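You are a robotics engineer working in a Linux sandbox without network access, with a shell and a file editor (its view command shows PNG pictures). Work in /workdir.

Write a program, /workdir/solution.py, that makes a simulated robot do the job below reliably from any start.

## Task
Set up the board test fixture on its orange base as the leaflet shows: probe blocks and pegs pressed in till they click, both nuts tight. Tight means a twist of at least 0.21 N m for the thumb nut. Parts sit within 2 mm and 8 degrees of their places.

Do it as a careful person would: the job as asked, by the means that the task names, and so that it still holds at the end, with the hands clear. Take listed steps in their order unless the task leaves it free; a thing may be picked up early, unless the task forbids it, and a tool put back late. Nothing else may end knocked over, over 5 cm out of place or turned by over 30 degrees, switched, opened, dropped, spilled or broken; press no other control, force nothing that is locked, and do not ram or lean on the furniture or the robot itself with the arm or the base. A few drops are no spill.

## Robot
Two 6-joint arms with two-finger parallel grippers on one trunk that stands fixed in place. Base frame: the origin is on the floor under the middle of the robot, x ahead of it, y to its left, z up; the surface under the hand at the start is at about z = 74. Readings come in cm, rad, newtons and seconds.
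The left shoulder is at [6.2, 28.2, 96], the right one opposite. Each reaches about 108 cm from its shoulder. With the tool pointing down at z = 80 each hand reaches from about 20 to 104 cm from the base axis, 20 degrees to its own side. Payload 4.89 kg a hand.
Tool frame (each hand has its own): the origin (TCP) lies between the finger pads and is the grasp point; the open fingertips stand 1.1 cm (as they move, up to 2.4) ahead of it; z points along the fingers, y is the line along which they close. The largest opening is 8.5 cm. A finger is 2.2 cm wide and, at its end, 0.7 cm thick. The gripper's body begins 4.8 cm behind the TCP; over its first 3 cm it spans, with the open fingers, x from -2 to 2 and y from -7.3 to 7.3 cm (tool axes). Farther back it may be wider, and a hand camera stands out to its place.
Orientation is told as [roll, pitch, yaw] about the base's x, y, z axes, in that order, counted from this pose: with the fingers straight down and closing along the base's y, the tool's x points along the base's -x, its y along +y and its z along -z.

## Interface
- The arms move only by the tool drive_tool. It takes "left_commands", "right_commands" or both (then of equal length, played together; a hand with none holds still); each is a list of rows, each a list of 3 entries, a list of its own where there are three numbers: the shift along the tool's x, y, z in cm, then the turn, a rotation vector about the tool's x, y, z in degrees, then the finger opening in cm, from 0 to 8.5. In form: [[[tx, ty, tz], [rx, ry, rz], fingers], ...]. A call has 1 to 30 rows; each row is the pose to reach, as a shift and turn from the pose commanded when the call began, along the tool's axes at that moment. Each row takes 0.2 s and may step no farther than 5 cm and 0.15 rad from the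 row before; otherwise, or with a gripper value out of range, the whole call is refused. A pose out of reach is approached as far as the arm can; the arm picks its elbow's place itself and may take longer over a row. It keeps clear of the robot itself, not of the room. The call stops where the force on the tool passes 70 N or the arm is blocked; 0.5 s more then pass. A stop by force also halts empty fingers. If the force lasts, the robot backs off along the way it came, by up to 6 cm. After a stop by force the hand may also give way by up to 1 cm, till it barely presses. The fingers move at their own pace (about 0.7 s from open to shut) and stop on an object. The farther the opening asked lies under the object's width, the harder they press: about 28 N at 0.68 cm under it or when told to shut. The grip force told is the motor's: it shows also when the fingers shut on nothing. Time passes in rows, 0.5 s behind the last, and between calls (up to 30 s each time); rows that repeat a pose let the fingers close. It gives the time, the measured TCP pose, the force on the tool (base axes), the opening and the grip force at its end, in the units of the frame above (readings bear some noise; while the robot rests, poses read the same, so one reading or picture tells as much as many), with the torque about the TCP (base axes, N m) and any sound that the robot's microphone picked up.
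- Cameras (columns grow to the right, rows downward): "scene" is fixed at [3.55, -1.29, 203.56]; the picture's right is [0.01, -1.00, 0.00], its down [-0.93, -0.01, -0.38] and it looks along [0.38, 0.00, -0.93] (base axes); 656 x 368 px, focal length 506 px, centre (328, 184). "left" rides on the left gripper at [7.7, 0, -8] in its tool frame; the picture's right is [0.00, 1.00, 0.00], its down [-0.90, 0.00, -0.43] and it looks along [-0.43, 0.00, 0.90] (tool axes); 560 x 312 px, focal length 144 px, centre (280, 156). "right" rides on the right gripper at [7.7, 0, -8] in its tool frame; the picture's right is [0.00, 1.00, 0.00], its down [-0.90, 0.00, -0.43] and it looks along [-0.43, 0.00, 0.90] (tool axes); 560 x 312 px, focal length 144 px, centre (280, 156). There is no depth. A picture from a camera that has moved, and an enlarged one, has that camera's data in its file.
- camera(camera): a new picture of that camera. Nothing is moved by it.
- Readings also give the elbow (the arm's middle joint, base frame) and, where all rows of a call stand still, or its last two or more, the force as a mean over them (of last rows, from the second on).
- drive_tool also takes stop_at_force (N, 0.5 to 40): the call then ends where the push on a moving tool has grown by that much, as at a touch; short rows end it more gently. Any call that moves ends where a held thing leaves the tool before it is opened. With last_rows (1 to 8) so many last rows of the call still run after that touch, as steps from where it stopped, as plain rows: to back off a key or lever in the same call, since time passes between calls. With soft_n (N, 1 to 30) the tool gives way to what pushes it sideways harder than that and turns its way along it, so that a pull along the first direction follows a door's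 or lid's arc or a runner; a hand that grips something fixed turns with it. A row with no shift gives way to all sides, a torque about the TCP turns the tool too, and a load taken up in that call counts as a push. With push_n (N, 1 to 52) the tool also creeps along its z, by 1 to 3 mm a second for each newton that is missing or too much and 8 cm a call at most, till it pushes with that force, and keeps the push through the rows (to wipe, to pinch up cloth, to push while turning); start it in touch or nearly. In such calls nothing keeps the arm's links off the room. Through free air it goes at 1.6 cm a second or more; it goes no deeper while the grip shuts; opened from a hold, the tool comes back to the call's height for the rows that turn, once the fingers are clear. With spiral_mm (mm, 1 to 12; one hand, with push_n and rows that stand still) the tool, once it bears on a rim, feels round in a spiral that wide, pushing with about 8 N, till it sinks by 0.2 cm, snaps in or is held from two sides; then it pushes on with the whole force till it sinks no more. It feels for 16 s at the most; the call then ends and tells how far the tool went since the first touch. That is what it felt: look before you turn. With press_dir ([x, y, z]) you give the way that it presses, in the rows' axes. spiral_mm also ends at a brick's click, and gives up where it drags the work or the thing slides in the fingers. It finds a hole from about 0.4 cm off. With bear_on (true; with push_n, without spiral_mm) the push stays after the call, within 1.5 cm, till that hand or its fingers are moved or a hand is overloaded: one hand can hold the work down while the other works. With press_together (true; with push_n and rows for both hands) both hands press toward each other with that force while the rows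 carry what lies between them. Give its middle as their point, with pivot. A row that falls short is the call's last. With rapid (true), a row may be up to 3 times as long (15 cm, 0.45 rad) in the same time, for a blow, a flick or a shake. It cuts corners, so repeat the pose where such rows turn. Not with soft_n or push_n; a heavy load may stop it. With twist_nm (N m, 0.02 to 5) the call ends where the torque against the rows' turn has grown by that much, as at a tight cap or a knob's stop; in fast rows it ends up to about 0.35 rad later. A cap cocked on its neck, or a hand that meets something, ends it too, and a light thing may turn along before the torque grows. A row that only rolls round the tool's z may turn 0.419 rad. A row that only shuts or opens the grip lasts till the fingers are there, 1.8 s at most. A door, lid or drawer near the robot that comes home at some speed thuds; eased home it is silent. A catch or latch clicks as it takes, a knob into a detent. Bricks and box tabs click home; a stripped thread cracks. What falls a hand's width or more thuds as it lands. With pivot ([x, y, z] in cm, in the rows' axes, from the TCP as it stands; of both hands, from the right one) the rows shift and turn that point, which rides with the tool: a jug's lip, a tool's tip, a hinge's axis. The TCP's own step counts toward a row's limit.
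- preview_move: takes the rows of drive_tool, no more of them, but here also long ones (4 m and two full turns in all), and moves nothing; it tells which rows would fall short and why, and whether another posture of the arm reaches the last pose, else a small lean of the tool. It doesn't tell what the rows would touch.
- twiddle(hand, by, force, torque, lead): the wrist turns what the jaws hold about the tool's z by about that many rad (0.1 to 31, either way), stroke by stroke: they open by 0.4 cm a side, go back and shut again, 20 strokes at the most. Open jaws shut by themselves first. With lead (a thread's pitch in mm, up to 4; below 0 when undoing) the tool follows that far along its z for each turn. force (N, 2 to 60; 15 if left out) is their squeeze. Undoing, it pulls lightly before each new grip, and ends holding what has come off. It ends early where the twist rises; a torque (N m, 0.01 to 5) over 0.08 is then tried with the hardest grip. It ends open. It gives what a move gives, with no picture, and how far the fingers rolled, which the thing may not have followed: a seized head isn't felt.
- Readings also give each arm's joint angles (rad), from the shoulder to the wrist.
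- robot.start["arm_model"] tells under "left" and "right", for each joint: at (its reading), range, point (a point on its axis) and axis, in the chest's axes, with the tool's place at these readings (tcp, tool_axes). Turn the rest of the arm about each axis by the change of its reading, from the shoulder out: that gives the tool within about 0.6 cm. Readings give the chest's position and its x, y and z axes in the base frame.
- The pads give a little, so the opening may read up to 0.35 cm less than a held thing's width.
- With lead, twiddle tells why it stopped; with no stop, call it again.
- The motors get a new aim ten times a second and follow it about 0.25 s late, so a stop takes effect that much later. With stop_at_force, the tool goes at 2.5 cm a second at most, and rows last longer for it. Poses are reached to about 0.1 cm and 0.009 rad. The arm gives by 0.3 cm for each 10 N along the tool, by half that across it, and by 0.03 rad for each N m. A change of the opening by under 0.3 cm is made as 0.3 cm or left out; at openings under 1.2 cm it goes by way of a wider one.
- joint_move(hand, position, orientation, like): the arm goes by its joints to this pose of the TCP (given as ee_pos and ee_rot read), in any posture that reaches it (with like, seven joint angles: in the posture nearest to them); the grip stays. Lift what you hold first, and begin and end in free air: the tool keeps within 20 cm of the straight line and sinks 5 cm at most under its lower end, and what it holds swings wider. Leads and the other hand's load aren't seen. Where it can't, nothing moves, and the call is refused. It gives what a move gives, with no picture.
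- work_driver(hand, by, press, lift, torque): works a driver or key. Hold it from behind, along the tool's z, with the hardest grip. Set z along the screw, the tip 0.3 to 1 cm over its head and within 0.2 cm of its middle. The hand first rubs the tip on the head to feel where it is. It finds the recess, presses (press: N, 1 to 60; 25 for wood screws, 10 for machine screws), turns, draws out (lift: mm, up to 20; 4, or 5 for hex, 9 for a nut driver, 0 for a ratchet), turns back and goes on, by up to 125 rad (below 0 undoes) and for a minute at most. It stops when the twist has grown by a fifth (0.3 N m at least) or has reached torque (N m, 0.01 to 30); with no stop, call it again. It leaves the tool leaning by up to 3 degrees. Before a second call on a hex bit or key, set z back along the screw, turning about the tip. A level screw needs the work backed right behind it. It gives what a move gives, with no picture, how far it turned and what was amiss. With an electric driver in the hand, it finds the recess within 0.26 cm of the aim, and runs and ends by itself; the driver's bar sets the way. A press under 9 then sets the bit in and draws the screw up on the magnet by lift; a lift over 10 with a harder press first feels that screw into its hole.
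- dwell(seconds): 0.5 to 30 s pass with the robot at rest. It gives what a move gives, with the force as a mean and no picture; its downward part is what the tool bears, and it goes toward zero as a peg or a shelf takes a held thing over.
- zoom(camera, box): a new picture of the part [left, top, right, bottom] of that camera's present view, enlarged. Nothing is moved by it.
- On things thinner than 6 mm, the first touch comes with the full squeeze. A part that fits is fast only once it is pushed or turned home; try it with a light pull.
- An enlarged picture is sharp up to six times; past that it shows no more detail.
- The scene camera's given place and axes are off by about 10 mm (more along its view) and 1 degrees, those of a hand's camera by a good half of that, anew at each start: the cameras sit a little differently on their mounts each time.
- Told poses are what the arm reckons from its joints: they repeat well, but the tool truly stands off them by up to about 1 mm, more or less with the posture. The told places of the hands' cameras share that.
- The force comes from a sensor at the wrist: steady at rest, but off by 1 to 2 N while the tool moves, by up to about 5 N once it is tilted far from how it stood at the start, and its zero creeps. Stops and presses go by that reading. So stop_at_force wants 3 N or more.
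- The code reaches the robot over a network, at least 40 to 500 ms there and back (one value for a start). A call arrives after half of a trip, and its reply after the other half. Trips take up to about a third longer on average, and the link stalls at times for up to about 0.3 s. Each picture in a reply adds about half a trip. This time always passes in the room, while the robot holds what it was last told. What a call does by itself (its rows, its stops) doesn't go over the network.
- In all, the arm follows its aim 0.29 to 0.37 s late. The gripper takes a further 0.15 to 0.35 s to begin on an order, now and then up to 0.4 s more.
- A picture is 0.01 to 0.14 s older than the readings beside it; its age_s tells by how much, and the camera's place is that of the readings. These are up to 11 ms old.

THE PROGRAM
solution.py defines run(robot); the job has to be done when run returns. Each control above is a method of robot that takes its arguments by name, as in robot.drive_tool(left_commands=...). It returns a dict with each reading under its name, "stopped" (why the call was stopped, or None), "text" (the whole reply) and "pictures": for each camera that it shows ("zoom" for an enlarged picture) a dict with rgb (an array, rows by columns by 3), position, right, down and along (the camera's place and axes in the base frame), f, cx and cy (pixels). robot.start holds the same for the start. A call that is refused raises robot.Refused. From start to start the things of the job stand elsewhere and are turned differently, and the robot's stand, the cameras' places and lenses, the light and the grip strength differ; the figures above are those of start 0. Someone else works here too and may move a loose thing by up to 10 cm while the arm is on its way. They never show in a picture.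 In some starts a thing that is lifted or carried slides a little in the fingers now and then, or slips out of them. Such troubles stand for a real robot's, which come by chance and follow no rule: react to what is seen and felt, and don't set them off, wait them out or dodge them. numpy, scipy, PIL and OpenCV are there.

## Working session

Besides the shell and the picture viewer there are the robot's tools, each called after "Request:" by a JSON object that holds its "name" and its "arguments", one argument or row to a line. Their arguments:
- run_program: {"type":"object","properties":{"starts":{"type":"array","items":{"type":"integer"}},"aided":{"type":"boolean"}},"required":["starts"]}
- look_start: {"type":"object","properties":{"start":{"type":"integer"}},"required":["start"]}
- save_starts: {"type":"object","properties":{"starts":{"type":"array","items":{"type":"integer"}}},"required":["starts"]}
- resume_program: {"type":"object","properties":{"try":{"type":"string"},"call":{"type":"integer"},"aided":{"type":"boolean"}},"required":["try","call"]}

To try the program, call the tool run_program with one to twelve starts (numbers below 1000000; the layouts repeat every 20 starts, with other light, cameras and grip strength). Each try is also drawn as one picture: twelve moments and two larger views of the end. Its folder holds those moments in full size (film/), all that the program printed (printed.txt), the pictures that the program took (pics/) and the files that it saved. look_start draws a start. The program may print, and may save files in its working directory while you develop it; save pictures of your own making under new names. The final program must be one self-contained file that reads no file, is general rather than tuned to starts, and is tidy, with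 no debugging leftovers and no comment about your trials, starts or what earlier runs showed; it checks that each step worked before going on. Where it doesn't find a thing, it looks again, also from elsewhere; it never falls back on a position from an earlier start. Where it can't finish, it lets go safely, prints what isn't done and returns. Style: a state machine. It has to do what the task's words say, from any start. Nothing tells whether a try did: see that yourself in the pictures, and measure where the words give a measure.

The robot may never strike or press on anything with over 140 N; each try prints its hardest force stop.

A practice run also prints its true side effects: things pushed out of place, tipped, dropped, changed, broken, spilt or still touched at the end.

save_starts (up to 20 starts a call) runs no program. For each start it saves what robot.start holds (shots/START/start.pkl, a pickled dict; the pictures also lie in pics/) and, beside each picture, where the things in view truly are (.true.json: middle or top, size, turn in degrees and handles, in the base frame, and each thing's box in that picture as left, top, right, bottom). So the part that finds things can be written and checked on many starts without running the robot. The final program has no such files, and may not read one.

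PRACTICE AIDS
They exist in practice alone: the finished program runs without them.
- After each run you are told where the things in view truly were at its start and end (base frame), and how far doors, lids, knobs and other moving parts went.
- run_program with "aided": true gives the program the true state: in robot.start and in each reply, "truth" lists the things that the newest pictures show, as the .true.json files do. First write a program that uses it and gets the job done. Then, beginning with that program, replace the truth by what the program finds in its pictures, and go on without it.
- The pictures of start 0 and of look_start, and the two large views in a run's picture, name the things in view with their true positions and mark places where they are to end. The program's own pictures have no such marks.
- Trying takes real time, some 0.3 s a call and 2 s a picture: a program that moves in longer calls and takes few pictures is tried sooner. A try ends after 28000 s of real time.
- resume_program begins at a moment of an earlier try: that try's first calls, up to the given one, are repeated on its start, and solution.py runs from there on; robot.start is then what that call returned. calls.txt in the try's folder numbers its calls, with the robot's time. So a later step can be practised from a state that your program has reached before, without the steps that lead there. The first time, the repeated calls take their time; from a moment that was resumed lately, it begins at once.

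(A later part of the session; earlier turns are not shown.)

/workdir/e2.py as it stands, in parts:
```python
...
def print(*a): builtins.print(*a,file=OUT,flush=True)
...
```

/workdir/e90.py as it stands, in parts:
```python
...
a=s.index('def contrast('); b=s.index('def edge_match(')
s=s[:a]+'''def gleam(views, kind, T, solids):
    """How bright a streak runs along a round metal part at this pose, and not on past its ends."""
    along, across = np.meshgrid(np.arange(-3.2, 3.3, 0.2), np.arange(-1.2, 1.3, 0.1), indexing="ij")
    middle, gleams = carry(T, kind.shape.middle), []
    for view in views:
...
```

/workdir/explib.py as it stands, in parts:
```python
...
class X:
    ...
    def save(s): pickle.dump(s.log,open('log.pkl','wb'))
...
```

Request:
{"name": "run_program", "arguments": {
  "starts": [207,212,200,201,202,203,204,205,206,208,209,210],
  "aided": false
}}

```text
start 207: the program ran to its end; ended at 1286 s after 506 calls; force stops 0; side effects: none; picture: runs/036_start207/film.png
truly, at the start (base frame, cm): fixture base middle [53.7, 3.0, 79.6], turned -90.0 degrees; support post middle [43.8, 25.5, 79.0], turned -90.0 degrees; support post middle [48.4, 25.5, 79.0], turned -90.0 degrees; support post middle [53.0, 25.5, 79.0], turned -90.0 degrees; support post middle [57.6, 25.5, 79.0], turned -90.0 degrees; main board middle [60.6, -14.4, 76.2], turned -3.0 degrees; pressure bridge middle [36.2, 5.3, 76.3], turned -110.0 degrees; spacer sleeve middle [64.2, 2.5, 76.6], turned 9.0 degrees; spacer sleeve middle [44.1, -10.2, 76.6], turned -47.0 degrees; blue probe block middle [43.8, 21.0, 78.7], turned -90.0 degrees; red probe block middle [48.4, 21.0, 78.7], turned -90.0 degrees; green probe block middle [53.0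, 21.0, 78.7], turned -90.0 degrees; yellow probe block middle [57.6, 21.0, 78.7], turned -90.0 degrees; pressure peg middle [54.3, 16.7, 74.6], turned 171.0 degrees; pressure peg middle [34.4, 35.4, 74.6], turned -3.0 degrees; pressure peg middle [45.8, 15.4, 74.6], turned 86.0 degrees
truly, at the end (base frame, cm): fixture base middle [53.6, 3.0, 79.6], turned -90.0 degrees; support post middle [55.7, -3.0, 78.2], turned -90.0 degrees; support post middle [55.8, 9.0, 78.2], turned -105.0 degrees; support post middle [51.5, 9.0, 78.2], turned -75.0 degrees; support post middle [51.5, -3.0, 78.2], turned -90.0 degrees; main board middle [53.6, 2.9, 80.3], turned -90.0 degrees; pressure bridge middle [53.6, 3.0, 82.9], turned -90.0 degrees; spacer sleeve middle [53.7, 12.2, 79.8], turned 3.0 degrees; spacer sleeve middle [53.6, -6.2, 79.8], turned -99.0 degrees; blue probe block middle [54.4, 1.9, 77.9], turned -90.0 degrees; red probe block middle [54.4, 6.3, 77.9], turned -90.0 degrees; green probe block middle [52.8, -0.3, 77.9], turned -90.0 degrees; yellow probe block middle [52.8, 4.1, 77.9], turned -90.0 degrees; pressure peg middle [52.0, 7.0, 82.3], turned 101.0 degrees; pressure peg middle [52.1, -1.0, 82.3], turned 32.0 degrees; pressure peg middle [55.3, -1.0, 82.3], turned 80.0 degrees
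No board is within reach; looking again.

start 212: the program ran to its end; ended at 1332 s after 529 calls; force stops 0; side effects: none; picture: runs/036_start212/film.png
truly, at the start (base frame, cm): fixture base middle [50.8, 2.7, 79.6], turned -87.0 degrees; support post middle [42.3, 23.0, 79.0], turned -92.0 degrees; support post middle [46.9, 22.8, 79.0], turned -92.0 degrees; support post middle [51.5, 22.7, 79.0], turned -92.0 degrees; support post middle [56.1, 22.5, 79.0], turned -92.0 degrees; main board middle [60.0, -20.6, 76.0], turned -175.0 degrees; pressure bridge middle [39.2, 3.0, 76.3], turned -92.0 degrees; spacer sleeve middle [34.5, -16.0, 76.6], turned -3.0 degrees; spacer sleeve middle [32.2, -24.5, 76.6], turned -164.0 degrees; blue probe block middle [42.1, 18.5, 78.7], turned -92.0 degrees; red probe block middle [46.7, 18.3, 78.7], turned -92.0 degrees; green probe block middle [51.3, 18.2, 78.7], turned -92.0 degrees; yellow probe block middle [55.9, 18.0, 78.7], turned -92.0 degrees; pressure peg middle [43.9, 35.1, 74.6], turned 163.0 degrees; pressure peg middle [31.5, 1.9, 74.6], turned -148.0 degrees; pressure peg middle [75.3, 23.7, 74.6], turned 138.0 degrees
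truly, at the end (base frame, cm): fixture base middle [50.7, 2.7, 79.6], turned -87.0 degrees; support post middle [48.3, 8.6, 78.2], turned -87.0 degrees; support post middle [52.5, 8.8, 78.2], turned -99.0 degrees; support post middle [48.9, -3.4, 78.2], turned -85.0 degrees; support post middle [53.1, -3.2, 78.2], turned -87.0 degrees; main board middle [50.7, 2.7, 80.4], turned -87.0 degrees; pressure bridge middle [50.8, 2.7, 82.9], turned -88.0 degrees; spacer sleeve middle [50.3, 11.9, 79.8], turned 1.0 degrees; spacer sleeve middle [51.2, -6.4, 79.8], turned -163.0 degrees; blue probe block middle [51.6, 1.7, 78.0], turned -87.0 degrees; red probe block middle [51.4, 6.1, 77.9], turned -87.0 degrees; green probe block middle [50.1, -0.6, 78.0], turned -87.0 degrees; yellow probe block middle [49.9, 3.8, 77.9], turned -87.0 degrees; pressure peg middle [52.2, 6.8, 82.3], turned 59.0 degrees; pressure peg middle [49.0, 6.7, 82.3], turned -135.0 degrees; pressure peg middle [52.5, -1.2, 82.3], turned 44.0 degrees
No bridge is within reach; looking again.
carry: the left arm was stopped: stopped in row 10 (left hand): the held thing left the tool; the commanded pose is now the measured one

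start 200: the program ran to its end; ended at 1229 s after 515 calls; force stops 0; side effects: none; picture: runs/036_start200/film.png
truly, at the start (base frame, cm): fixture base middle [63.7, -2.0, 79.6], turned -90.0 degrees; support post middle [53.8, 20.5, 79.0], turned -90.0 degrees; support post middle [58.4, 20.5, 79.0], turned -90.0 degrees; support post middle [63.0, 20.5, 79.0], turned -90.0 degrees; support post middle [67.6, 20.5, 79.0], turned -90.0 degrees; main board middle [69.5, -24.6, 76.4], turned 158.0 degrees; pressure bridge middle [44.9, -2.3, 76.3], turned -87.0 degrees; spacer sleeve middle [77.4, -6.2, 76.6], turned -59.0 degrees; spacer sleeve middle [43.4, -24.1, 76.6], turned 101.0 degrees; blue probe block middle [53.8, 16.0, 78.7], turned -90.0 degrees; red probe block middle [58.4, 16.0, 78.7], turned -90.0 degrees; green probe block middle [63.0, 16.0, 78.7], turned -90.0 degrees; yellow probe block middle [67.6, 16.0, 78.7], turned -90.0 degrees; pressure peg middle [53.5, 9.5, 74.6], turned 61.0 degrees; pressure peg middle [47.1, 16.4, 74.6], turned 114.0 degrees; pressure peg middle [75.2, 20.0, 74.6], turned -150.0 degrees
truly, at the end (base frame, cm): fixture base middle [63.7, -2.0, 79.6], turned -90.0 degrees; support post middle [65.8, -8.0, 78.2], turned -90.0 degrees; support post middle [65.8, 4.0, 78.2], turned -90.0 degrees; support post middle [61.6, 4.0, 78.2], turned -90.0 degrees; support post middle [61.6, -8.0, 78.2], turned -90.0 degrees; main board middle [63.7, -2.0, 80.4], turned -90.0 degrees; pressure bridge middle [63.6, -2.0, 82.9], turned -90.0 degrees; spacer sleeve middle [63.7, 7.2, 79.8], turned -57.0 degrees; spacer sleeve middle [63.7, -11.2, 79.8], turned 94.0 degrees; blue probe block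 middle [64.5, -3.1, 77.9], turned -90.0 degrees; red probe block middle [64.5, 1.3, 77.9], turned -90.0 degrees; green probe block middle [62.9, -5.3, 77.9], turned -90.0 degrees; yellow probe block middle [62.9, -0.9, 78.0], turned -89.0 degrees; pressure peg middle [62.0, 2.0, 82.3], turned 80.0 degrees; pressure peg middle [62.0, -6.0, 82.3], turned 168.0 degrees; pressure peg middle [65.2, -6.0, 82.3], turned 18.0 degrees
The board is not where it was seen; looking again.

start 201: the program ran to its end; ended at 1219 s after 491 calls; force stops 0; side effects: none; picture: runs/036_start201/film.png
truly, at the start (base frame, cm): fixture base middle [68.7, 3.0, 79.6], turned -90.0 degrees; support post middle [57.9, 25.7, 79.0], turned -88.0 degrees; support post middle [62.5, 25.9, 79.0], turned -88.0 degrees; support post middle [67.1, 26.0, 79.0], turned -88.0 degrees; support post middle [71.7, 26.2, 79.0], turned -88.0 degrees; main board middle [54.9, -31.4, 74.7], turned -177.0 degrees; pressure bridge middle [54.7, 2.0, 76.3], turned -91.0 degrees; spacer sleeve middle [79.9, -4.7, 76.6], turned 9.0 degrees; spacer sleeve middle [47.4, -8.4, 76.6], turned -162.0 degrees; blue probe block middle [58.1, 21.2, 78.7], turned -88.0 degrees; red probe block middle [62.7, 21.4, 78.7], turned -88.0 degrees; green probe block middle [67.3, 21.5, 78.7], turned -88.0 degrees; yellow probe block middle [71.9, 21.7, 78.7], turned -88.0 degrees; pressure peg middle [56.1, 15.4, 74.6], turned -172.0 degrees; pressure peg middle [65.8, 16.5, 74.6], turned -21.0 degrees; pressure peg middle [79.2, 11.3, 74.6], turned -115.0 degrees
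truly, at the end (base frame, cm): fixture base middle [68.7, 3.0, 79.6], turned -90.0 degrees; support post middle [70.8, -3.0, 78.2], turned -90.0 degrees; support post middle [70.8, 9.0, 78.2], turned -90.0 degrees; support post middle [66.6, 9.0, 78.2], turned -75.0 degrees; support post middle [66.6, -3.0, 78.2], turned -91.0 degrees; main board middle [68.7, 3.0, 80.3], turned -90.0 degrees; pressure bridge middle [68.7, 3.1, 82.9], turned -90.0 degrees; spacer sleeve middle [68.7, 12.2, 79.8], turned 7.0 degrees; spacer sleeve middle [68.6, -6.2, 79.8], turned -155.0 degrees; blue probe block middle [69.5, 1.9, 77.9], turned -90.0 degrees; red probe block middle [69.5, 6.3, 77.9], turned -90.0 degrees; green probe block middle [67.9, -0.3, 77.9], turned -90.0 degrees; yellow probe block middle [67.9, 4.1, 77.9], turned -90.0 degrees; pressure peg middle [70.3, -1.0, 82.3], turned 176.0 degrees; pressure peg middle [67.1, 7.1, 82.3], turned -64.0 degrees; pressure peg middle [67.1, -0.9, 82.3], turned -162.0 degrees

start 202: the program ran to its end; ended at 1437 s after 516 calls; force stops 0; side effects: none; picture: runs/036_start202/film.png
truly, at the start (base frame, cm): fixture base middle [60.5, -4.0, 79.6], turned 174.0 degrees; support post middle [47.1, 14.0, 79.0], turned -96.0 degrees; support post middle [51.6, 13.5, 79.0], turned -96.0 degrees; support post middle [56.2, 13.0, 79.0], turned -96.0 degrees; support post middle [60.8, 12.5, 79.0], turned -96.0 degrees; main board middle [70.7, -27.0, 76.0], turned 84.0 degrees; pressure bridge middle [44.2, -7.0, 76.3], turned -92.0 degrees; spacer sleeve middle [49.3, -24.3, 77.4], turned 44.0 degrees; spacer sleeve middle [42.2, -40.4, 76.6], turned 37.0 degrees; blue probe block middle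 [46.6, 9.5, 78.7], turned -96.0 degrees; red probe block middle [51.2, 9.0, 78.7], turned -96.0 degrees; green probe block middle [55.7, 8.6, 78.7], turned -96.0 degrees; yellow probe block middle [60.3, 8.1, 78.7], turned -96.0 degrees; pressure peg middle [72.2, 7.2, 74.6], turned -43.0 degrees; pressure peg middle [36.2, 4.5, 74.6], turned -60.0 degrees; pressure peg middle [68.3, 27.2, 74.6], turned 35.0 degrees
truly, at the end (base frame, cm): fixture base middle [60.5, -4.0, 79.6], turned 175.0 degrees; support post middle [54.3, -5.5, 78.2], turned -96.0 degrees; support post middle [54.7, -1.3, 78.2], turned -96.0 degrees; support post middle [66.2, -6.7, 78.2], turned -111.0 degrees; support post middle [66.6, -2.5, 78.2], turned -95.0 degrees; main board middle [60.5, -4.0, 80.3], turned 174.0 degrees; pressure bridge middle [60.5, -4.0, 82.9], turned -6.0 degrees; spacer sleeve middle [69.6, -4.9, 79.8], turned 40.0 degrees; spacer sleeve middle [51.3, -3.1, 79.8], turned 36.0 degrees; blue probe block middle [59.3, -4.7, 77.9], turned 174.0 degrees; red probe block middle [63.7, -5.1, 77.9], turned 175.0 degrees; green probe block middle [57.3, -2.9, 77.9], turned 175.0 degrees; yellow probe block middle [61.6, -3.3, 77.9], turned 174.0 degrees; pressure peg middle [64.6, -2.7, 82.3], turned -42.0 degrees; pressure peg middle [56.7, -2.0, 82.3], turned -48.0 degrees; pressure peg middle [64.3, -5.9, 82.3], turned 89.0 degrees
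carry: the right arm was stopped: stopped in row 4 (right hand): the held thing left the tool; the commanded pose is now the measured one

start 203: the program ran to its end; ended at 1241 s after 492 calls; force stops 0; side effects: none; picture: runs/036_start203/film.png
truly, at the start (base frame, cm): fixture base middle [62.1, -6.2, 79.6], turned 178.0 degrees; support post middle [43.7, 22.0, 79.0], turned -100.0 degrees; support post middle [48.3, 21.2, 79.0], turned -100.0 degrees; support post middle [52.8, 20.4, 79.0], turned -100.0 degrees; support post middle [57.3, 19.6, 79.0], turned -100.0 degrees; main board middle [65.0, -33.9, 75.8], turned 145.0 degrees; pressure bridge middle [44.7, -3.7, 76.3], turned -95.0 degrees; spacer sleeve middle [44.0, -28.2, 77.4], turned 13.0 degrees; spacer sleeve middle [38.4, -2.6, 76.6], turned -179.0 degrees; blue probe block middle [42.9, 17.6, 78.7], turned -100.0 degrees; red probe block middle [47.5, 16.8, 78.7], turned -100.0 degrees; green probe block middle [52.0, 16.0, 78.7], turned -100.0 degrees; yellow probe block middle [56.5, 15.1, 78.7], turned -100.0 degrees; pressure peg middle [63.6, 35.6, 74.6], turned 168.0 degrees; pressure peg middle [56.3, 4.3, 74.6], turned 121.0 degrees; pressure peg middle [37.0, 5.5, 74.6], turned -155.0 degrees
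truly, at the end (base frame, cm): fixture base middle [62.1, -6.2, 79.6], turned 178.0 degrees; support post middle [56.0, -8.1, 78.2], turned -107.0 degrees; support post middle [56.2, -3.9, 78.2], turned -107.0 degrees; support post middle [68.0, -8.5, 78.2], turned -107.0 degrees; support post middle [68.2, -4.3, 78.2], turned -92.0 degrees; main board middle [62.2, -6.3, 80.3], turned 178.0 degrees; pressure bridge middle [62.0, -6.2, 82.9], turned 178.0 degrees; spacer sleeve middle [52.9, -5.9, 79.8], turned 17.0 degrees; spacer sleeve middle [71.3, -6.6, 79.8], turned -173.0 degrees; blue probe block middle [61.0, -7.0, 77.9], turned 178.0 degrees; red probe block middle [65.4, -7.1, 77.9], turned 178.0 degrees; green probe block middle [58.8, -5.3, 77.9], turned 178.0 degrees; yellow probe block middle [63.2, -5.4, 77.9], turned 178.0 degrees; pressure peg middle [58.0, -7.7, 82.3], turned 98.0 degrees; pressure peg middle [58.1, -4.5, 82.3], turned 92.0 degrees; pressure peg middle [66.1, -4.8, 82.3], turned -166.0 degrees

start 204: the program ran to its end; ended at 1112 s after 474 calls; force stops 0; side effects: none; picture: runs/036_start204/film.png
truly, at the start (base frame, cm): fixture base middle [68.7, -2.0, 79.6], turned -90.0 degrees; support post middle [65.5, 22.2, 79.0], turned -106.0 degrees; support post middle [69.9, 21.0, 79.0], turned -106.0 degrees; support post middle [74.3, 19.7, 79.0], turned -106.0 degrees; support post middle [78.7, 18.4, 79.0], turned -106.0 degrees; main board middle [74.0, -22.9, 76.5], turned 166.0 degrees; pressure bridge middle [53.5, -0.9, 76.3], turned -96.0 degrees; spacer sleeve middle [49.1, -25.5, 74.9], turned -89.0 degrees; spacer sleeve middle [46.2, -23.4, 76.6], turned 12.0 degrees; blue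 probe block middle [64.2, 17.9, 78.7], turned -106.0 degrees; red probe block middle [68.7, 16.6, 78.7], turned -106.0 degrees; green probe block middle [73.1, 15.4, 78.7], turned -106.0 degrees; yellow probe block middle [77.5, 14.1, 78.7], turned -106.0 degrees; pressure peg middle [46.2, -5.5, 74.6], turned -113.0 degrees; pressure peg middle [52.4, 27.6, 74.6], turned 34.0 degrees; pressure peg middle [79.0, -2.5, 74.6], turned 37.0 degrees
truly, at the end (base frame, cm): fixture base middle [68.6, -2.0, 79.6], turned -90.0 degrees; support post middle [70.7, -8.0, 78.2], turned -105.0 degrees; support post middle [70.7, 4.0, 78.2], turned -120.0 degrees; support post middle [66.5, 4.0, 78.2], turned -105.0 degrees; support post middle [66.5, -8.0, 78.2], turned -105.0 degrees; main board middle [68.6, -1.9, 80.3], turned -90.0 degrees; pressure bridge middle [68.6, -2.0, 82.9], turned -90.0 degrees; spacer sleeve middle [68.6, -11.2, 79.8], turned -150.0 degrees; spacer sleeve middle [68.7, 7.2, 79.8], turned 4.0 degrees; blue probe block middle [69.4, -3.1, 77.9], turned -90.0 degrees; red probe block middle [69.4, 1.3, 77.9], turned -90.0 degrees; green probe block middle [67.8, -5.3, 77.9], turned -90.0 degrees; yellow probe block middle [67.9, -0.9, 77.9], turned -90.0 degrees; pressure peg middle [67.0, 2.0, 82.3], turned -109.0 degrees; pressure peg middle [70.2, 2.0, 82.3], turned 36.0 degrees; pressure peg middle [70.2, -6.0, 82.3], turned 49.0 degrees

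start 205: the program ran to its end; ended at 1150 s after 482 calls; force stops 0; side effects: none; picture: runs/036_start205/film.png
truly, at the start (base frame, cm): fixture base middle [65.3, 4.9, 79.6], turned 92.0 degrees; support post middle [54.3, 27.0, 79.0], turned -89.0 degrees; support post middle [58.9, 27.1, 79.0], turned -89.0 degrees; support post middle [63.5, 27.2, 79.0], turned -89.0 degrees; support post middle [68.1, 27.3, 79.0], turned -89.0 degrees; main board middle [68.9, -28.2, 75.8], turned 150.0 degrees; pressure bridge middle [51.8, 3.9, 76.3], turned -96.0 degrees; spacer sleeve middle [43.5, -5.1, 76.6], turned -145.0 degrees; spacer sleeve middle [43.5, -11.9, 76.6], turned -24.0 degrees; blue probe block middle [54.4, 22.5, 78.7], turned -89.0 degrees; red probe block middle [59.0, 22.6, 78.7], turned -89.0 degrees; green probe block middle [63.6, 22.7, 78.7], turned -89.0 degrees; yellow probe block middle [68.2, 22.8, 78.7], turned -89.0 degrees; pressure peg middle [53.1, 17.9, 74.6], turned -177.0 degrees; pressure peg middle [44.9, 21.5, 74.6], turned 118.0 degrees; pressure peg middle [52.0, 38.1, 74.6], turned -35.0 degrees
truly, at the end (base frame, cm): fixture base middle [65.2, 4.9, 79.6], turned 92.0 degrees; support post middle [62.9, 10.8, 78.2], turned -87.0 degrees; support post middle [67.0, 11.0, 78.2], turned -88.0 degrees; support post middle [67.6, -1.0, 78.2], turned 95.0 degrees; support post middle [63.3, -1.2, 78.2], turned -103.0 degrees; main board middle [65.2, 4.8, 80.4], turned 92.0 degrees; pressure bridge middle [65.2, 4.8, 82.9], turned -88.0 degrees; spacer sleeve middle [65.6, -4.3, 79.8], turned -150.0 degrees; spacer sleeve middle [64.8, 14.1, 79.8], turned -17.0 degrees; blue probe block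 middle [64.4, 6.0, 78.0], turned -87.0 degrees; red probe block middle [64.6, 1.6, 77.9], turned -87.0 degrees; green probe block middle [65.9, 8.2, 77.9], turned -87.0 degrees; yellow probe block middle [66.0, 3.8, 77.9], turned -88.0 degrees; pressure peg middle [63.4, 8.8, 82.3], turned -166.0 degrees; pressure peg middle [66.9, 0.9, 82.3], turned 119.0 degrees; pressure peg middle [63.7, 0.8, 82.3], turned -137.0 degrees

start 206: the program ran to its end; ended at 1542 s after 561 calls; force stops 0; side effects: none; picture: runs/036_start206/film.png
truly, at the start (base frame, cm): fixture base middle [68.7, -7.0, 79.6], turned -90.0 degrees; support post middle [58.8, 15.5, 79.0], turned -90.0 degrees; support post middle [63.4, 15.5, 79.0], turned -90.0 degrees; support post middle [68.0, 15.5, 79.0], turned -90.0 degrees; support post middle [72.6, 15.5, 79.0], turned -90.0 degrees; main board middle [75.9, -24.5, 76.4], turned 13.0 degrees; pressure bridge middle [54.7, -5.6, 76.3], turned -90.0 degrees; spacer sleeve middle [54.4, -28.9, 77.4], turned 176.0 degrees; spacer sleeve middle [60.5, -38.2, 76.6], turned -178.0 degrees; blue probe block middle [58.8, 11.0, 78.7], turned -90.0 degrees; red probe block middle [63.4, 11.0, 78.7], turned -90.0 degrees; green probe block middle [68.0, 11.0, 78.7], turned -90.0 degrees; yellow probe block middle [72.6, 11.0, 78.7], turned -90.0 degrees; pressure peg middle [54.9, 24.8, 74.6], turned -18.0 degrees; pressure peg middle [81.0, -7.4, 74.6], turned -108.0 degrees; pressure peg middle [47.9, 5.7, 74.6], turned -118.0 degrees
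truly, at the end (base frame, cm): fixture base middle [68.6, -7.0, 79.6], turned -90.0 degrees; support post middle [70.6, -13.0, 78.2], turned -68.0 degrees; support post middle [70.7, -1.0, 78.2], turned -112.0 degrees; support post middle [66.5, -1.0, 78.2], turned -67.0 degrees; support post middle [66.4, -13.0, 78.2], turned -68.0 degrees; main board middle [68.5, -7.0, 80.3], turned -90.0 degrees; pressure bridge middle [68.6, -7.0, 82.9], turned -90.0 degrees; spacer sleeve middle [68.6, 2.2, 79.8], turned 174.0 degrees; spacer sleeve middle [68.6, -16.2, 79.8], turned -173.0 degrees; blue probe block middle [69.4, -8.1, 77.9], turned -90.0 degrees; red probe block middle [69.4, -3.7, 77.9], turned -90.0 degrees; green probe block middle [67.8, -10.3, 77.9], turned -90.0 degrees; yellow probe block middle [67.8, -5.9, 77.9], turned -90.0 degrees; pressure peg middle [70.2, -3.0, 82.3], turned 57.0 degrees; pressure peg middle [67.0, -11.0, 82.3], turned -177.0 degrees; pressure peg middle [67.0, -3.0, 82.3], turned -124.0 degrees
seat: the board doesn't go into its place
seat: the board doesn't go into its place

start 208: the program ran to its end; ended at 1173 s after 494 calls; force stops 0; side effects: none; picture: runs/036_start208/film.png
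truly, at the start (base frame, cm): fixture base middle [71.3, 2.6, 79.6], turned -180.0 degrees; support post middle [62.8, 23.7, 79.0], turned -90.0 degrees; support post middle [67.4, 23.7, 79.0], turned -90.0 degrees; support post middle [72.0, 23.6, 79.0], turned -90.0 degrees; support post middle [76.6, 23.6, 79.0], turned -90.0 degrees; main board middle [73.5, -22.5, 76.5], turned -53.0 degrees; pressure bridge middle [53.5, 2.8, 76.3], turned -87.0 degrees; spacer sleeve middle [52.8, -28.9, 77.4], turned 57.0 degrees; spacer sleeve middle [75.7, -7.0, 76.6], turned 62.0 degrees; blue probe block middle [62.8, 19.2, 78.7], turned -90.0 degrees; red probe block middle [67.4, 19.2, 78.7], turned -90.0 degrees; green probe block middle [72.0, 19.1, 78.7], turned -90.0 degrees; yellow probe block middle [76.6, 19.1, 78.7], turned -90.0 degrees; pressure peg middle [62.0, 12.0, 74.6], turned 165.0 degrees; pressure peg middle [74.7, 12.5, 74.6], turned 4.0 degrees; pressure peg middle [71.1, -5.9, 74.6], turned 49.0 degrees
truly, at the end (base frame, cm): fixture base middle [71.3, 2.6, 79.6], turned -180.0 degrees; support post middle [65.3, 0.5, 78.2], turned -89.0 degrees; support post middle [77.3, 4.7, 78.2], turned -89.0 degrees; support post middle [65.3, 4.7, 78.2], turned -89.0 degrees; support post middle [77.3, 0.5, 78.2], turned -104.0 degrees; main board middle [71.3, 2.6, 80.3], turned -180.0 degrees; pressure bridge middle [71.3, 2.6, 82.9], turned -179.0 degrees; spacer sleeve middle [62.1, 2.5, 79.8], turned 60.0 degrees; spacer sleeve middle [80.5, 2.7, 79.8], turned 61.0 degrees; blue probe block middle [70.2, 1.8, 77.9], turned -179.0 degrees; red probe block middle [74.6, 1.8, 77.9], turned -180.0 degrees; green probe block middle [68.0, 3.4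, 77.9], turned -180.0 degrees; yellow probe block middle [72.4, 3.4, 77.9], turned -180.0 degrees; pressure peg middle [67.3, 0.9, 82.3], turned -54.0 degrees; pressure peg middle [67.3, 4.1, 82.3], turned -56.0 degrees; pressure peg middle [75.3, 4.2, 82.3], turned 111.0 degrees

start 209: the program ran to its end; ended at 1241 s after 494 calls; force stops 0; side effects: none; picture: runs/036_start209/film.png
truly, at the start (base frame, cm): fixture base middle [53.7, 3.0, 79.6], turned -90.0 degrees; support post middle [39.1, 23.2, 79.0], turned -89.0 degrees; support post middle [43.7, 23.3, 79.0], turned -89.0 degrees; support post middle [48.3, 23.4, 79.0], turned -89.0 degrees; support post middle [52.9, 23.4, 79.0], turned -89.0 degrees; main board middle [60.8, -18.8, 76.5], turned 46.0 degrees; pressure bridge middle [38.1, 3.5, 76.3], turned -90.0 degrees; spacer sleeve middle [44.6, -8.8, 76.6], turned -137.0 degrees; spacer sleeve middle [49.2, -29.1, 76.6], turned 110.0 degrees; blue probe block middle [39.1, 18.7, 78.7], turned -89.0 degrees; red probe block middle [43.7, 18.8, 78.7], turned -89.0 degrees; green probe block middle [48.3, 18.9, 78.7], turned -89.0 degrees; yellow probe block middle [52.9, 18.9, 78.7], turned -89.0 degrees; pressure peg middle [66.4, 7.1, 74.6], turned -154.0 degrees; pressure peg middle [53.4, 40.0, 74.6], turned -8.0 degrees; pressure peg middle [66.0, 27.5, 74.6], turned 125.0 degrees
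truly, at the end (base frame, cm): fixture base middle [53.7, 3.0, 79.6], turned -90.0 degrees; support post middle [55.8, -3.0, 78.2], turned -89.0 degrees; support post middle [51.6, -3.0, 78.2], turned -90.0 degrees; support post middle [55.8, 9.0, 78.2], turned -89.0 degrees; support post middle [51.6, 9.0, 78.2], turned -75.0 degrees; main board middle [53.7, 3.0, 80.3], turned -90.0 degrees; pressure bridge middle [53.6, 3.1, 82.9], turned -90.0 degrees; spacer sleeve middle [53.6, 12.2, 79.8], turned -129.0 degrees; spacer sleeve middle [53.7, -6.2, 79.8], turned 103.0 degrees; blue probe block middle [54.5, 1.9, 77.9], turned -90.0 degrees; red probe block middle [54.5, 6.3, 77.9], turned -90.0 degrees; green probe block middle [52.9, -0.3, 77.9], turned -90.0 degrees; yellow probe block middle [52.9, 4.1, 77.9], turned -90.0 degrees; pressure peg middle [52.0, -0.9, 82.3], turned -159.0 degrees; pressure peg middle [55.2, 7.1, 82.3], turned -64.0 degrees; pressure peg middle [52.0, 7.1, 82.3], turned 174.0 degrees

start 210: the program ran to its end; ended at 1105 s after 516 calls; force stops 0; side effects: tf nut1 on the floor; picture: runs/036_start210/film.png
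truly, at the start (base frame, cm): fixture base middle [54.5, 5.3, 79.6], turned 81.0 degrees; support post middle [38.9, 29.7, 79.0], turned -102.0 degrees; support post middle [43.4, 28.8, 79.0], turned -102.0 degrees; support post middle [47.9, 27.8, 79.0], turned -102.0 degrees; support post middle [52.4, 26.9, 79.0], turned -102.0 degrees; main board middle [61.8, -22.2, 76.3], turned -71.0 degrees; pressure bridge middle [39.2, 3.0, 76.3], turned -92.0 degrees; spacer sleeve middle [65.8, 4.1, 76.6], turned 38.0 degrees; spacer sleeve middle [42.6, -11.2, 76.6], turned -164.0 degrees; blue probe block middle [38.0, 25.3, 78.7], turned -102.0 degrees; red probe block middle [42.5, 24.4, 78.7], turned -102.0 degrees; green probe block middle [47.0, 23.4, 78.7], turned -102.0 degrees; yellow probe block middle [51.5, 22.5, 78.7], turned -102.0 degrees; pressure peg middle [44.6, 3.9, 74.6], turned 54.0 degrees; pressure peg middle [31.9, -3.3, 74.6], turned -132.0 degrees; pressure peg middle [32.6, 10.8, 74.6], turned 97.0 degrees
truly, at the end (base frame, cm): fixture base middle [54.5, 5.3, 79.6], turned 81.0 degrees; support post middle [53.4, 11.5, 78.2], turned -98.0 degrees; support post middle [57.5, 10.9, 78.2], turned -97.0 degrees; support post middle [51.5, -0.3, 78.2], turned -122.0 degrees; support post middle [55.6, -1.0, 78.2], turned 90.0 degrees; main board middle [54.5, 5.2, 80.3], turned 81.0 degrees; pressure bridge middle [54.5, 5.3, 82.9], turned -99.0 degrees; spacer sleeve middle [53.1, -3.8, 79.8], turned 42.0 degrees; spacer sleeve middle [55.9, 14.4, 79.8], turned -169.0 degrees; blue probe block middle [53.9, 6.5, 77.9], turned -99.0 degrees; red probe block middle [53.2, 2.2, 77.9], turned -99.0 degrees; green probe block middle [55.8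, 8.4, 77.9], turned -98.0 degrees; yellow probe block middle [55.1, 4.1, 77.9], turned -99.0 degrees; pressure peg middle [44.6, 3.9, 74.6], turned 54.0 degrees; pressure peg middle [31.9, -3.3, 74.6], turned -132.0 degrees; pressure peg middle [32.6, 10.8, 74.6], turned 97.0 degrees
carry: the right arm was stopped: stopped in row 6 (right hand): the held thing left the tool; the commanded pose is now the measured one
The nut is not where it was seen; looking again.
No nut is in sight; looking again.
The nut is not where it was seen; looking again.
The nut is not where it was seen; looking again.
No nut is in sight; looking again.
No nut is in sight; looking again.
No nut is in sight; looking again.
Not done: the nut at [9.2 0. ] on the base.
Not done: the peg at [-4.  -1.6] on the base.
Not done: the peg at [-4.   1.6] on the base.
Not done: the peg at [ 4.  -1.6] on the base.
Not done: the peg at [4.  1.6] on the base.
```

```bash
cd /workdir && ls runs/036_start210 runs/036_start210/film | head -40; cat runs/036_start210/printed.txt | head -40; grep -n "left the tool" runs/036_start210/calls.txt runs/036_start212/calls.txt runs/036_start202/calls.txt | cut -c1-300; head -5 runs/036_start210/calls.txt | cut -c1-300
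```

```text
runs/036_start210:
calls.txt
film
film.png
pics
printed.txt
solution.py

runs/036_start210/film:
00_0s.png
01_25s.png
02_90s.png
03_116s.png
04_172s.png
05_217s.png
06_301s.png
07_377s.png
08_555s.png
09_728s.png
10_1007s.png
11_1105s.png
carry: the right arm was stopped: stopped in row 6 (right hand): the held thing left the tool; the commanded pose is now the measured one
The nut is not where it was seen; looking again.
No nut is in sight; looking again.
The nut is not where it was seen; looking again.
The nut is not where it was seen; looking again.
No nut is in sight; looking again.
No nut is in sight; looking again.
No nut is in sight; looking again.
Not done: the nut at [9.2 0. ] on the base.
Not done: the peg at [-4.  -1.6] on the base.
Not done: the peg at [-4.   1.6] on the base.
Not done: the peg at [ 4.  -1.6] on the base.
Not done: the peg at [4.  1.6] on the base.
1 1.8 s drive_tool
2 1.9 s camera
3 2.1 s zoom
4 2.4 s camera
5 4.9 s drive_tool
```

View /workdir/runs/036_start210/film.png

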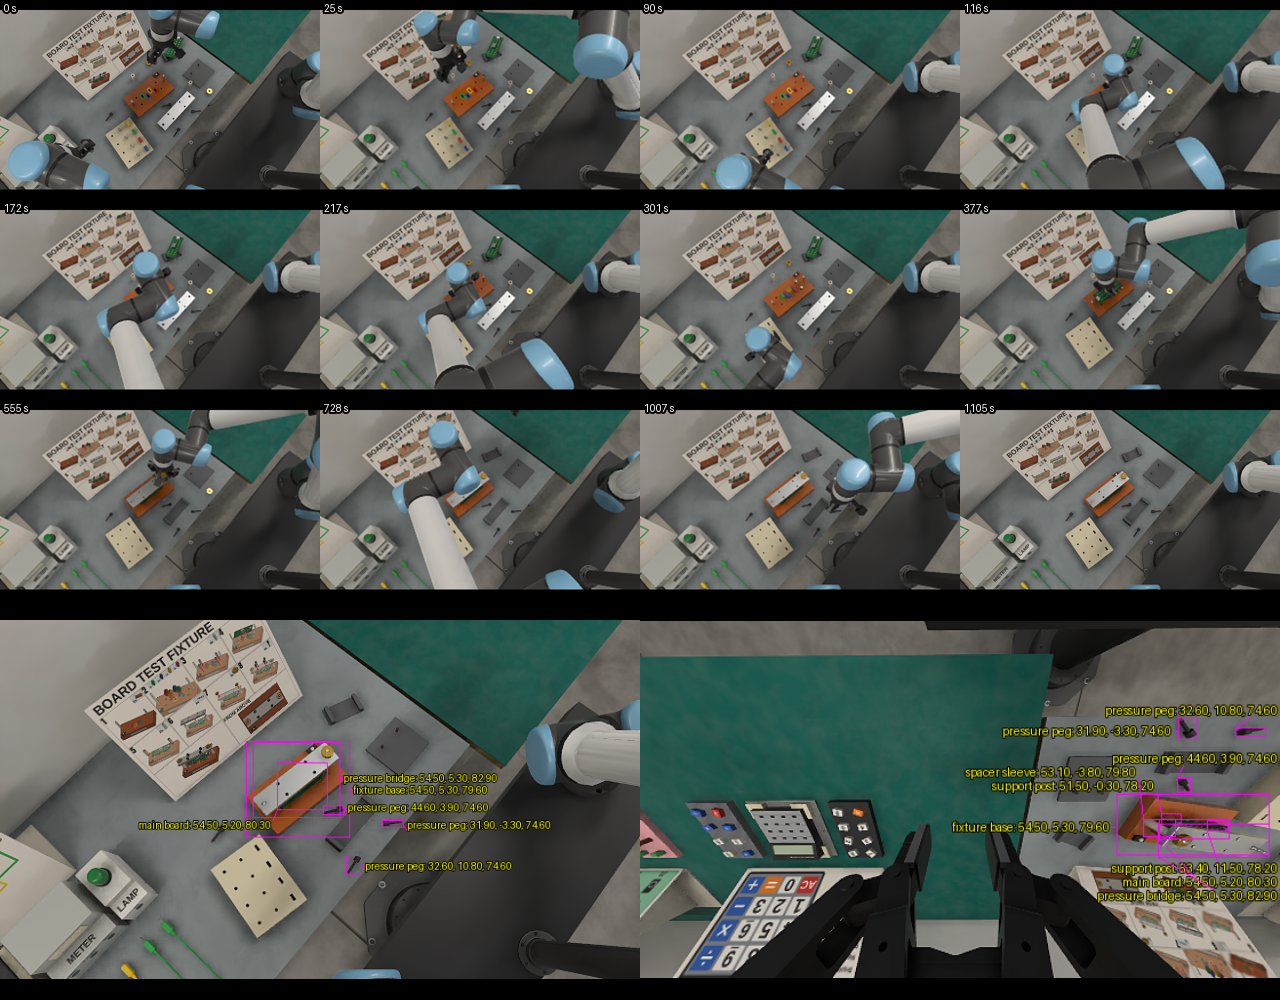

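```bash
cd /workdir && cat > t122.py <<'E'
import sys,glob
from PIL import Image, ImageDraw
run=sys.argv[1]
ds=sorted(glob.glob(f'runs/{run}_start*'))
tiles=[]
for d in ds:
    fs=sorted(glob.glob(d+'/pics/*zoom*.png'))
    print(d,len(fs),fs[-1], sorted(glob.glob(d+'/film/*'))[-1], Image.open(sorted(glob.glob(d+'/film/*'))[-1]).size)
E
python t122.py 036; ls runs/036_start210/pics | tail -12
```

```text
runs/036_start200 121 runs/036_start200/pics/565_zoom.png runs/036_start200/film/11_1229s.png (640, 400)
runs/036_start201 102 runs/036_start201/pics/541_zoom.png runs/036_start201/film/11_1219s.png (640, 400)
runs/036_start202 119 runs/036_start202/pics/569_zoom.png runs/036_start202/film/11_1437s.png (640, 400)
runs/036_start203 102 runs/036_start203/pics/541_zoom.png runs/036_start203/film/11_1241s.png (640, 400)
runs/036_start204 104 runs/036_start204/pics/522_zoom.png runs/036_start204/film/11_1112s.png (640, 400)
runs/036_start205 102 runs/036_start205/pics/530_zoom.png runs/036_start205/film/11_1150s.png (640, 400)
runs/036_start206 119 runs/036_start206/pics/615_zoom.png runs/036_start206/film/11_1542s.png (640, 400)
runs/036_start207 104 runs/036_start207/pics/556_zoom.png runs/036_start207/film/11_1286s.png (640, 400)
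runs/036_start208 101 runs/036_start208/pics/543_zoom.png runs/036_start208/film/11_1173s.png (640, 400)
runs/036_start209 104 runs/036_start209/pics/544_zoom.png runs/036_start209/film/11_1241s.png (640, 400)
runs/036_start210 190 runs/036_start210/pics/563_zoom.png runs/036_start210/film/11_1105s.png (640, 400)
runs/036_start212 124 runs/036_start212/pics/581_zoom.png runs/036_start212/film/11_1332s.png (640, 400)
556_zoom.json
556_zoom.png
557_zoom.json
557_zoom.png
559_zoom.json
559_zoom.png
560_zoom.json
560_zoom.png
562_zoom.json
562_zoom.png
563_zoom.json
563_zoom.png
```

```bash
cd /workdir
cat > t122.py <<'E'
import sys,glob,json
import numpy as np
from PIL import Image, ImageDraw
run=sys.argv[1]
ds=sorted(glob.glob(f'runs/{run}_start*'))
W,H=420,300
M=Image.new('RGB',(W*4,H*3))
for i,d in enumerate(ds):
    f=sorted(glob.glob(d+'/film/*'))[-1]
    im=Image.open(f).convert('RGB'); a=np.asarray(im).astype(float)
    m=(a[...,0]>1.5*a[...,1])&(a[...,0]>2.2*a[...,2])&(a[...,0]>90)
    import cv2
    n,l,s,c=cv2.connectedComponentsWithStats(cv2.dilate(m.astype(np.uint8),np.ones((9,9))))
    k=1+np.argmax(s[1:,4]); x,y=c[k]
    t=im.crop((int(x-84),int(y-66),int(x+84),int(y+54))).resize((W,H),Image.LANCZOS)
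    ImageDraw.Draw(t).text((4,4),d[-3:],fill=(255,255,0))
    M.paste(t,(W*(i%4),H*(i//4)))
M.save('v/a.png')
E
python t122.py 036
```

```text
(no output)
```

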